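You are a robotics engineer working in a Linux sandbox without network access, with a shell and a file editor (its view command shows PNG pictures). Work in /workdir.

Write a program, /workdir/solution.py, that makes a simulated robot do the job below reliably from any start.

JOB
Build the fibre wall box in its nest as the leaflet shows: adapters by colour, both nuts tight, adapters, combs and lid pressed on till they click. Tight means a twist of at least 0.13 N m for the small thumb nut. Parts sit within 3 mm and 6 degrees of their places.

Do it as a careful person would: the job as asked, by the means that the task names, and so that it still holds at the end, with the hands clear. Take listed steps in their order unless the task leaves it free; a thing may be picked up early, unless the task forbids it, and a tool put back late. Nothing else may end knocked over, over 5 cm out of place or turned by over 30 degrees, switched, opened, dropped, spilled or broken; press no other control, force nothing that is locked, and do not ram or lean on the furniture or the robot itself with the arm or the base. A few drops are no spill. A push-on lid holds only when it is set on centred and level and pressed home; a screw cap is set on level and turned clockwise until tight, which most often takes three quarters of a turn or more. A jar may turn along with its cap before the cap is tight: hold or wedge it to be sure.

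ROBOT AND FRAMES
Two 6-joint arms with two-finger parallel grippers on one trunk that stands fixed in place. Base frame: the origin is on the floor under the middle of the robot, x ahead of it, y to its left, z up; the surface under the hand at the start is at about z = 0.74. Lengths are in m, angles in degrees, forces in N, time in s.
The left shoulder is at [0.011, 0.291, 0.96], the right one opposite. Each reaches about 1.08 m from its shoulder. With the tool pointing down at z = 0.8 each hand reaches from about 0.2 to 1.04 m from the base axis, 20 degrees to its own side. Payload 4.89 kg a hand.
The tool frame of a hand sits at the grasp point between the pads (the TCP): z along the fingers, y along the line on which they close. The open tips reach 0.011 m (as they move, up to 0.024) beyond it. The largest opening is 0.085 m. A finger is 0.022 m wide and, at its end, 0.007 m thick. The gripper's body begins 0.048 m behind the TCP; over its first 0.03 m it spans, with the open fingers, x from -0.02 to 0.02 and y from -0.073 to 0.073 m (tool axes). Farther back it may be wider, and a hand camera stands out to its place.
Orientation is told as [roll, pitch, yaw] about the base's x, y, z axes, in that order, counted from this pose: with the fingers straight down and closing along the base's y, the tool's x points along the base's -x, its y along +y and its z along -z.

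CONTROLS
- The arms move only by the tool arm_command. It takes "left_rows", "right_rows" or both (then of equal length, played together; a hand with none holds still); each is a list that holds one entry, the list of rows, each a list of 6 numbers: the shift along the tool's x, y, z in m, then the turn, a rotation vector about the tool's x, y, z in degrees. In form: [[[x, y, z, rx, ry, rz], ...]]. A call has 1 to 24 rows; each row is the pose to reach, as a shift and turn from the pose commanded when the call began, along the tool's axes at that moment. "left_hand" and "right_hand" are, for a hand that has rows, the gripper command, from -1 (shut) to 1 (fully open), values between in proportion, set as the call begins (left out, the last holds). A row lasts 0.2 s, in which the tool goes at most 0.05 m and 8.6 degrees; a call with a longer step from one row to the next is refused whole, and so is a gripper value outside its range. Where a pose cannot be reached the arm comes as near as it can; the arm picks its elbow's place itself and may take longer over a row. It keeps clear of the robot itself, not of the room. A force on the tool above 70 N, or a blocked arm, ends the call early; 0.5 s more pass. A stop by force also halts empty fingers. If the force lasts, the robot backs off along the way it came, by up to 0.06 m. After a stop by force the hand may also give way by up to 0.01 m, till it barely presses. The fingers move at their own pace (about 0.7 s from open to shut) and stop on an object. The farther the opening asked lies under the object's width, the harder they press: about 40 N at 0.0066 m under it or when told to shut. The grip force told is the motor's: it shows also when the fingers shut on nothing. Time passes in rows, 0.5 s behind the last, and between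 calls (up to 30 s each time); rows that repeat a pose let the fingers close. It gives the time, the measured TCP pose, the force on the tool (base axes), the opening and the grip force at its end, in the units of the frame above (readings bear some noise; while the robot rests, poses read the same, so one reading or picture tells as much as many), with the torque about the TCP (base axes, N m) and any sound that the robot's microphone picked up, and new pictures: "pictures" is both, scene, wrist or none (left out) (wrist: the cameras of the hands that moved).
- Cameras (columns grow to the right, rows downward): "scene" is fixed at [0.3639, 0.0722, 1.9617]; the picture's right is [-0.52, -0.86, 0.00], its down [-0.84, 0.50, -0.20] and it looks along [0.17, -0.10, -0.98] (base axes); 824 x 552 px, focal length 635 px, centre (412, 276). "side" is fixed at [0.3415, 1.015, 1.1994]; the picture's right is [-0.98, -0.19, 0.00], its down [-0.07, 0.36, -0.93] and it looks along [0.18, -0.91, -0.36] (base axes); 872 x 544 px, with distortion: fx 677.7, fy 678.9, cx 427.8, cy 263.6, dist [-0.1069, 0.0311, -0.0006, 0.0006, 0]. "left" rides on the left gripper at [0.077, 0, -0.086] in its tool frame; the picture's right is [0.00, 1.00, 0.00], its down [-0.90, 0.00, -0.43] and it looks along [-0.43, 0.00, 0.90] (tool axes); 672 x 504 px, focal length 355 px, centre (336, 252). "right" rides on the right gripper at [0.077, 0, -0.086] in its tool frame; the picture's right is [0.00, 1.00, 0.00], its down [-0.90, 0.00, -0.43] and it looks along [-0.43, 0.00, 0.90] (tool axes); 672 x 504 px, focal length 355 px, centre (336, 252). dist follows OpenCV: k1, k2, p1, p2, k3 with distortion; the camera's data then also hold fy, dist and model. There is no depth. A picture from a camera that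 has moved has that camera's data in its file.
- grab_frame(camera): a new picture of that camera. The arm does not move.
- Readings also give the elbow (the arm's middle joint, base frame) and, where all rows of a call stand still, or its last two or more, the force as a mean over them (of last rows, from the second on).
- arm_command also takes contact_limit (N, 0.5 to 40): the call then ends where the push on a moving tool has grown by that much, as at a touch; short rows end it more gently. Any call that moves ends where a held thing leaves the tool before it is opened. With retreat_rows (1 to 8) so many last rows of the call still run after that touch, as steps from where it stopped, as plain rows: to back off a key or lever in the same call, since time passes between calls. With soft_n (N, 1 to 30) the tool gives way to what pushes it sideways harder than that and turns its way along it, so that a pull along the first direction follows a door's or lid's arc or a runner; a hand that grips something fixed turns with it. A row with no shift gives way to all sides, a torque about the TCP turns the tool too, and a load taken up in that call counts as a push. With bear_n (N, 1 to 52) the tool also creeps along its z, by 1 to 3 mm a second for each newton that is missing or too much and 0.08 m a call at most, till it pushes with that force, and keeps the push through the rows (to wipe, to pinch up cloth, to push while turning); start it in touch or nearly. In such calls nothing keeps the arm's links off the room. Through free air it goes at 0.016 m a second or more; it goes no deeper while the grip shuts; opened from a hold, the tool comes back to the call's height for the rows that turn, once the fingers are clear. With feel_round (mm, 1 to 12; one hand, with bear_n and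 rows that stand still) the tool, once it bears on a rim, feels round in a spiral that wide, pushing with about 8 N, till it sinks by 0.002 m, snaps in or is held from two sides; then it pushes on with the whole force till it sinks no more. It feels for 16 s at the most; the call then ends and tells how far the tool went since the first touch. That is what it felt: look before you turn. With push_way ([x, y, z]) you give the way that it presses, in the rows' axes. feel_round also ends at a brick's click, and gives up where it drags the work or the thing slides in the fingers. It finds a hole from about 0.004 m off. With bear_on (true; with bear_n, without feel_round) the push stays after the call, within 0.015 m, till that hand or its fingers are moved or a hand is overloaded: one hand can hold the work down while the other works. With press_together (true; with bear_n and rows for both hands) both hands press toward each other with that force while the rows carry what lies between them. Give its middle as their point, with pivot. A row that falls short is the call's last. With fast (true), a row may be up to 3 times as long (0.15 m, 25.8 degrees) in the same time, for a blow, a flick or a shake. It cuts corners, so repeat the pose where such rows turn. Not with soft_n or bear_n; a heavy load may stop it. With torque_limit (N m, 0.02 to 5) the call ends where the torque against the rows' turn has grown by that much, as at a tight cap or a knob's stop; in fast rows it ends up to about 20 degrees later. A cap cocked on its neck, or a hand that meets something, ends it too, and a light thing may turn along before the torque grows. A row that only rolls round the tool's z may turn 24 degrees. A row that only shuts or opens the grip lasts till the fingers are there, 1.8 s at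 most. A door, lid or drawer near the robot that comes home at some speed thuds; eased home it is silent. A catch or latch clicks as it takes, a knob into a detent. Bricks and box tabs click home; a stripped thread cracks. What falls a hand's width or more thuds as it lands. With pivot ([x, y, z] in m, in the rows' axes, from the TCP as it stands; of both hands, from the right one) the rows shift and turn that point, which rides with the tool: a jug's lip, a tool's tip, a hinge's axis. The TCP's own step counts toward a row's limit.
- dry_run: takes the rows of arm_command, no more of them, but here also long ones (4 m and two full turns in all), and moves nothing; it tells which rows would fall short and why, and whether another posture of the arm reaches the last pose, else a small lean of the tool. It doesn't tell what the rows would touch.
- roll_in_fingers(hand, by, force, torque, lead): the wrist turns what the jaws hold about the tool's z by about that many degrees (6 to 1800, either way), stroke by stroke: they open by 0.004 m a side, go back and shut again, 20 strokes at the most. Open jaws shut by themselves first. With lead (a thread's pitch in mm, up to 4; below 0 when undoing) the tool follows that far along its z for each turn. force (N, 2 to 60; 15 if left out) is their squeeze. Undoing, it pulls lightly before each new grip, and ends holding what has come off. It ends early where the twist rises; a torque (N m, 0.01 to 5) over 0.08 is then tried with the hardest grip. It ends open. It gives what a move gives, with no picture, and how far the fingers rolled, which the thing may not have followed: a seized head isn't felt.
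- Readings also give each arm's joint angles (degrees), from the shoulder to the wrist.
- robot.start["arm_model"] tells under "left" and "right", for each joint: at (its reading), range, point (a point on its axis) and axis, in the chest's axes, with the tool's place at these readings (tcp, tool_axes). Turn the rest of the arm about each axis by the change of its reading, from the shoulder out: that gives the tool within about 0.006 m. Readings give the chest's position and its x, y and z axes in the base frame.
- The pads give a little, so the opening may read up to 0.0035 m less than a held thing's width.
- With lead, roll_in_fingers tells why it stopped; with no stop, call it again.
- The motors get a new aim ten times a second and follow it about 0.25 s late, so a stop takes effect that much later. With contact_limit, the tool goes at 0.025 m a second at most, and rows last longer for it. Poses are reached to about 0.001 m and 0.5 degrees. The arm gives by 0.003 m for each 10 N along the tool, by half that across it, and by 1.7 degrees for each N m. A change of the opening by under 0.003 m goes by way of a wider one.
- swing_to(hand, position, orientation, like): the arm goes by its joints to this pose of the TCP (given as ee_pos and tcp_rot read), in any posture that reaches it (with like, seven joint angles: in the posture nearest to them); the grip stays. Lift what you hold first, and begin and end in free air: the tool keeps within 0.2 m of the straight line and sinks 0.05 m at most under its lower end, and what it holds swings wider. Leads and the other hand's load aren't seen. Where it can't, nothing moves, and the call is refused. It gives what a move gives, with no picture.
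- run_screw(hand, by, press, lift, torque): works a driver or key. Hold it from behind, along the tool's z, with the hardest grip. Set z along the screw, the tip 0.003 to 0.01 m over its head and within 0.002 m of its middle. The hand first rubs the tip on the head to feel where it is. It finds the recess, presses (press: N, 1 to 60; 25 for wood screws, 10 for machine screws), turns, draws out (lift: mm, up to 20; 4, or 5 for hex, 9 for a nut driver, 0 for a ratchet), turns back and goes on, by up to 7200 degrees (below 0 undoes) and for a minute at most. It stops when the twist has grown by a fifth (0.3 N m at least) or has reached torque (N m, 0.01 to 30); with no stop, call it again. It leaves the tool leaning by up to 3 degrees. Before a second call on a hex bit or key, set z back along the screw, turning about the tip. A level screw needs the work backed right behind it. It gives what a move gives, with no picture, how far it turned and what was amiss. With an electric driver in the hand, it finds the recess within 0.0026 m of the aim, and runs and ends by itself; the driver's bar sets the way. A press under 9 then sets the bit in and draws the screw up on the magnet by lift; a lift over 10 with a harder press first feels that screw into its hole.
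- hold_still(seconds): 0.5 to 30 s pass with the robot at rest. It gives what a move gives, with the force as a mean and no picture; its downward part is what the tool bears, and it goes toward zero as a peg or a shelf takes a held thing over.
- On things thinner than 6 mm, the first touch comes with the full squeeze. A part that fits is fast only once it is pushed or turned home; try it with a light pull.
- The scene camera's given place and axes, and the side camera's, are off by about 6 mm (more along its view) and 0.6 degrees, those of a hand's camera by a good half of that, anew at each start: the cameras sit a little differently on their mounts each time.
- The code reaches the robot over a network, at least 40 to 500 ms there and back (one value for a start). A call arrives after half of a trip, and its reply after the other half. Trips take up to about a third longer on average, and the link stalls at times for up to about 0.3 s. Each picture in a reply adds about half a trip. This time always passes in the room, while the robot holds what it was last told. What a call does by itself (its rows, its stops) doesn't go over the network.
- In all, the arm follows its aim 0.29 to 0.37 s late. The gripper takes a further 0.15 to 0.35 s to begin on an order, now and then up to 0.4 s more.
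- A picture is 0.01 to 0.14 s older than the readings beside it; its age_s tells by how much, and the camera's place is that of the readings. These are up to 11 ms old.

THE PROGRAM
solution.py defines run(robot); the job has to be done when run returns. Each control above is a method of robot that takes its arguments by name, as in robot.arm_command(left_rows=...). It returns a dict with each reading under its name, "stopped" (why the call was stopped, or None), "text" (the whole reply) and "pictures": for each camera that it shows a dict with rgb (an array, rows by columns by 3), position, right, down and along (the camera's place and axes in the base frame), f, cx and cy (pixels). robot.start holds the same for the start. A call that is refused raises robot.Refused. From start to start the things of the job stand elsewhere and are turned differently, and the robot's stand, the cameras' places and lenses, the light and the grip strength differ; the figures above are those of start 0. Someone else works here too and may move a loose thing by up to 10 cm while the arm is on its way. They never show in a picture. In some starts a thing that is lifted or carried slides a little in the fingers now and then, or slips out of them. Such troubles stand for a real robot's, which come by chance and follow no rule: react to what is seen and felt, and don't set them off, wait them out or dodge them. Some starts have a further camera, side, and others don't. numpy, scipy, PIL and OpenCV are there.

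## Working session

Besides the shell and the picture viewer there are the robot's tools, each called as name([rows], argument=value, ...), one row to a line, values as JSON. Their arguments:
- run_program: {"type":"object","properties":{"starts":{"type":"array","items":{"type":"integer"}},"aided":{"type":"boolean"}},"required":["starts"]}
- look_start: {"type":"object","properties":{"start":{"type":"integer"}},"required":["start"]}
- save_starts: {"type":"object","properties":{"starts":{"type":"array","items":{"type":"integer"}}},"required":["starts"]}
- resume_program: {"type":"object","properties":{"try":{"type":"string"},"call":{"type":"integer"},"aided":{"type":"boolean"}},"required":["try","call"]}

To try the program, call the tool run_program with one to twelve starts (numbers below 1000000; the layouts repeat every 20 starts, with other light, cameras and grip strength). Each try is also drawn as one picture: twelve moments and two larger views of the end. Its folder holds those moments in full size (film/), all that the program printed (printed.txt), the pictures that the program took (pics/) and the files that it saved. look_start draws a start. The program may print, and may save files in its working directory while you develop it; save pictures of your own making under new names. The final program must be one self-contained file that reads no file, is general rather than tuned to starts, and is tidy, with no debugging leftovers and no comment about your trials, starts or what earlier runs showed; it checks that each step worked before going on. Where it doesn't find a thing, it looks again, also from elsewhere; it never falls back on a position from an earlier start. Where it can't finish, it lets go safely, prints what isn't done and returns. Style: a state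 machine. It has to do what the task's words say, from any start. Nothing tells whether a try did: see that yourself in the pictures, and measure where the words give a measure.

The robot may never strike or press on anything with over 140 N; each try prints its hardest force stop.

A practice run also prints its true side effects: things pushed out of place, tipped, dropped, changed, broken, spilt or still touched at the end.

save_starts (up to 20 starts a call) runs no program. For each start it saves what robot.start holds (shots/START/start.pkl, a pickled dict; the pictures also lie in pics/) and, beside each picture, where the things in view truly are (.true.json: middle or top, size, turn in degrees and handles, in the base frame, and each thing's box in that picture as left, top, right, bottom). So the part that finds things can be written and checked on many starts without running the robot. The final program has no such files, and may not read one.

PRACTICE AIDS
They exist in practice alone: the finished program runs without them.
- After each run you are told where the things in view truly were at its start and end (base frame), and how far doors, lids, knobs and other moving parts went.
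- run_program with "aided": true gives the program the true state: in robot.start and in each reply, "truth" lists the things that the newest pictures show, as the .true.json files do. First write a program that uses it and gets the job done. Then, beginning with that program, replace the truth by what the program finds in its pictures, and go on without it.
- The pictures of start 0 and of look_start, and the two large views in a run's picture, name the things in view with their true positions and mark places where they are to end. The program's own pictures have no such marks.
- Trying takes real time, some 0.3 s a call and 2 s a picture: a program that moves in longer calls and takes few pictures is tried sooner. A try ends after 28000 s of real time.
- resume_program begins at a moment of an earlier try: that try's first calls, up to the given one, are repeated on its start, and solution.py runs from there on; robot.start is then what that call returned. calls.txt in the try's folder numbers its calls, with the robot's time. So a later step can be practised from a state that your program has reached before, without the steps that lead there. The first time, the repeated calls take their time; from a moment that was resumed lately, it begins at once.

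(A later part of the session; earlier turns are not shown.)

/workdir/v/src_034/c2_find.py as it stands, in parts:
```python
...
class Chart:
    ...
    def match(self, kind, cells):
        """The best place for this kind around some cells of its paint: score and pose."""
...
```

View /workdir/v/c.png

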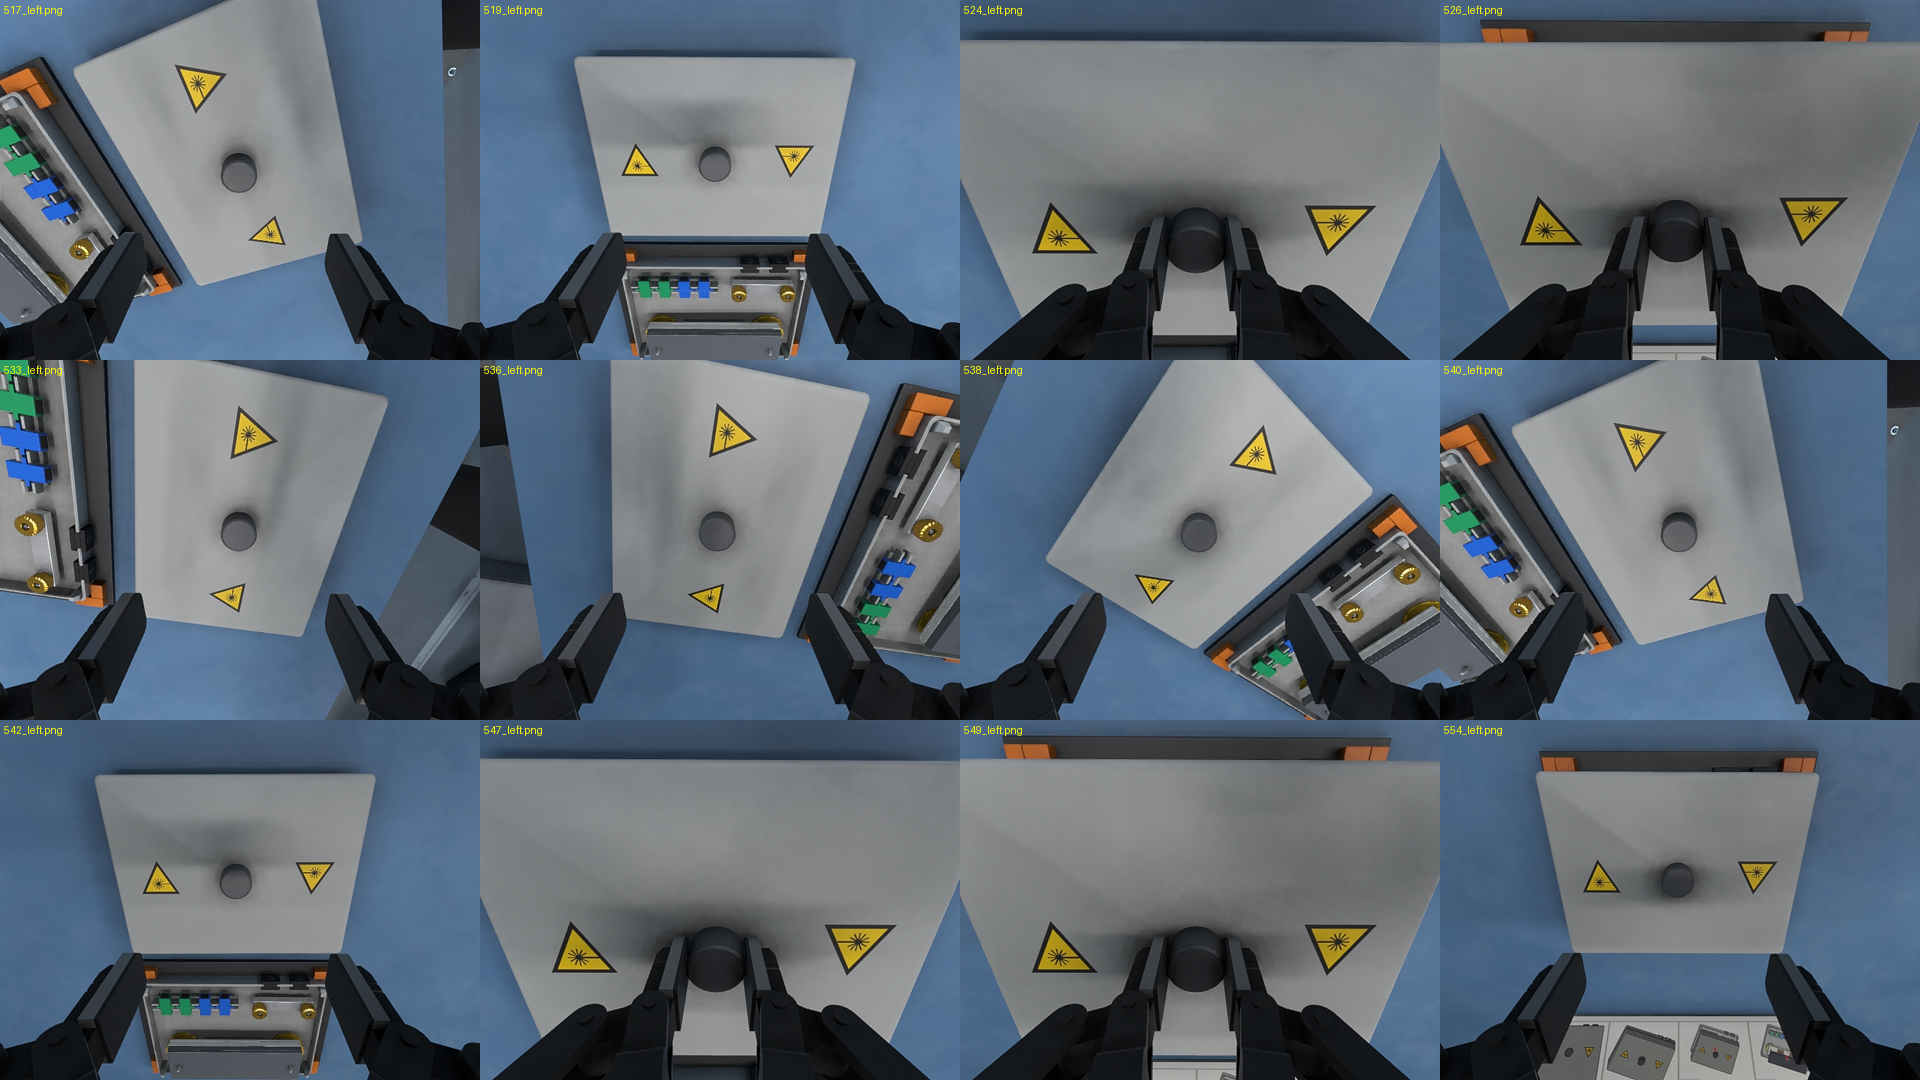

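```bash
cd /workdir && python3 - <<'E'
import glob,os,re
from PIL import Image,ImageDraw
F=sorted(glob.glob('runs/035_start358/pics/*.png'),key=lambda f:int(re.match(r'\d+',os.path.basename(f)).group()))[-21:-15]
W=Image.new('RGB',(3*600,2*450))
for i,f in enumerate(F):
    h=Image.open(f).convert('RGB'); h.thumbnail((600,450)); W.paste(h,(i%3*600,i//3*450)); ImageDraw.Draw(W).text((i%3*600+4,i//3*450+4),os.path.basename(f),fill='yellow')
W.save('v/c.png')
E
```

```text
(no output)
```

View /workdir/v/c.png

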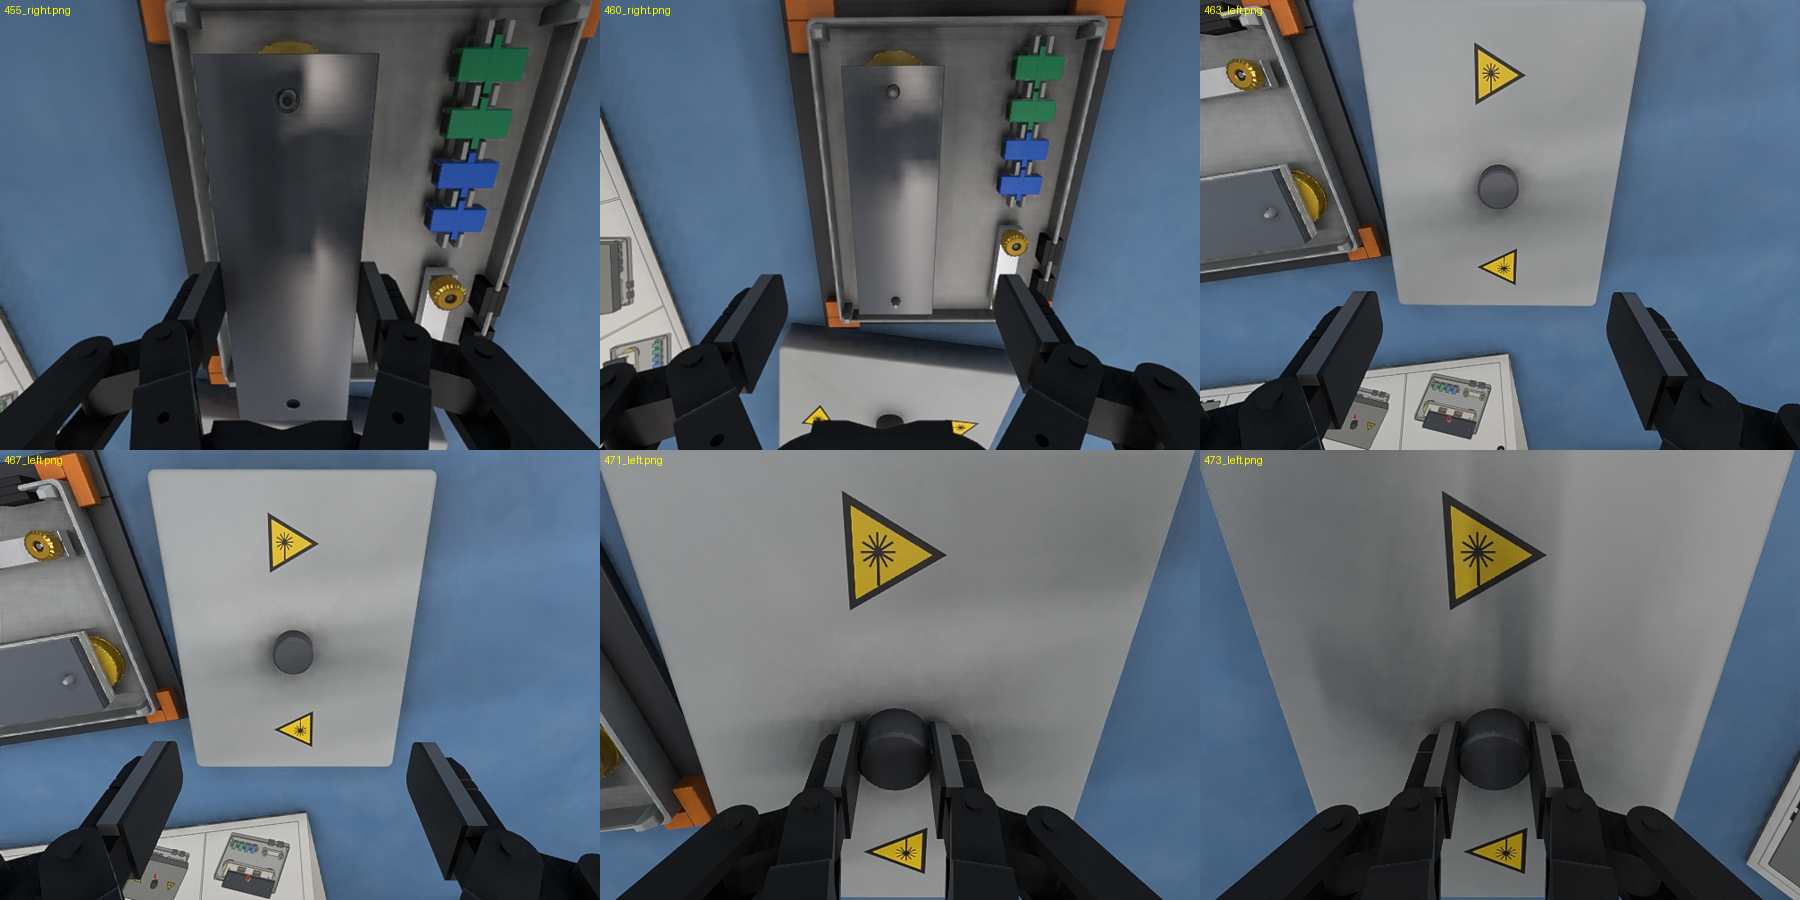

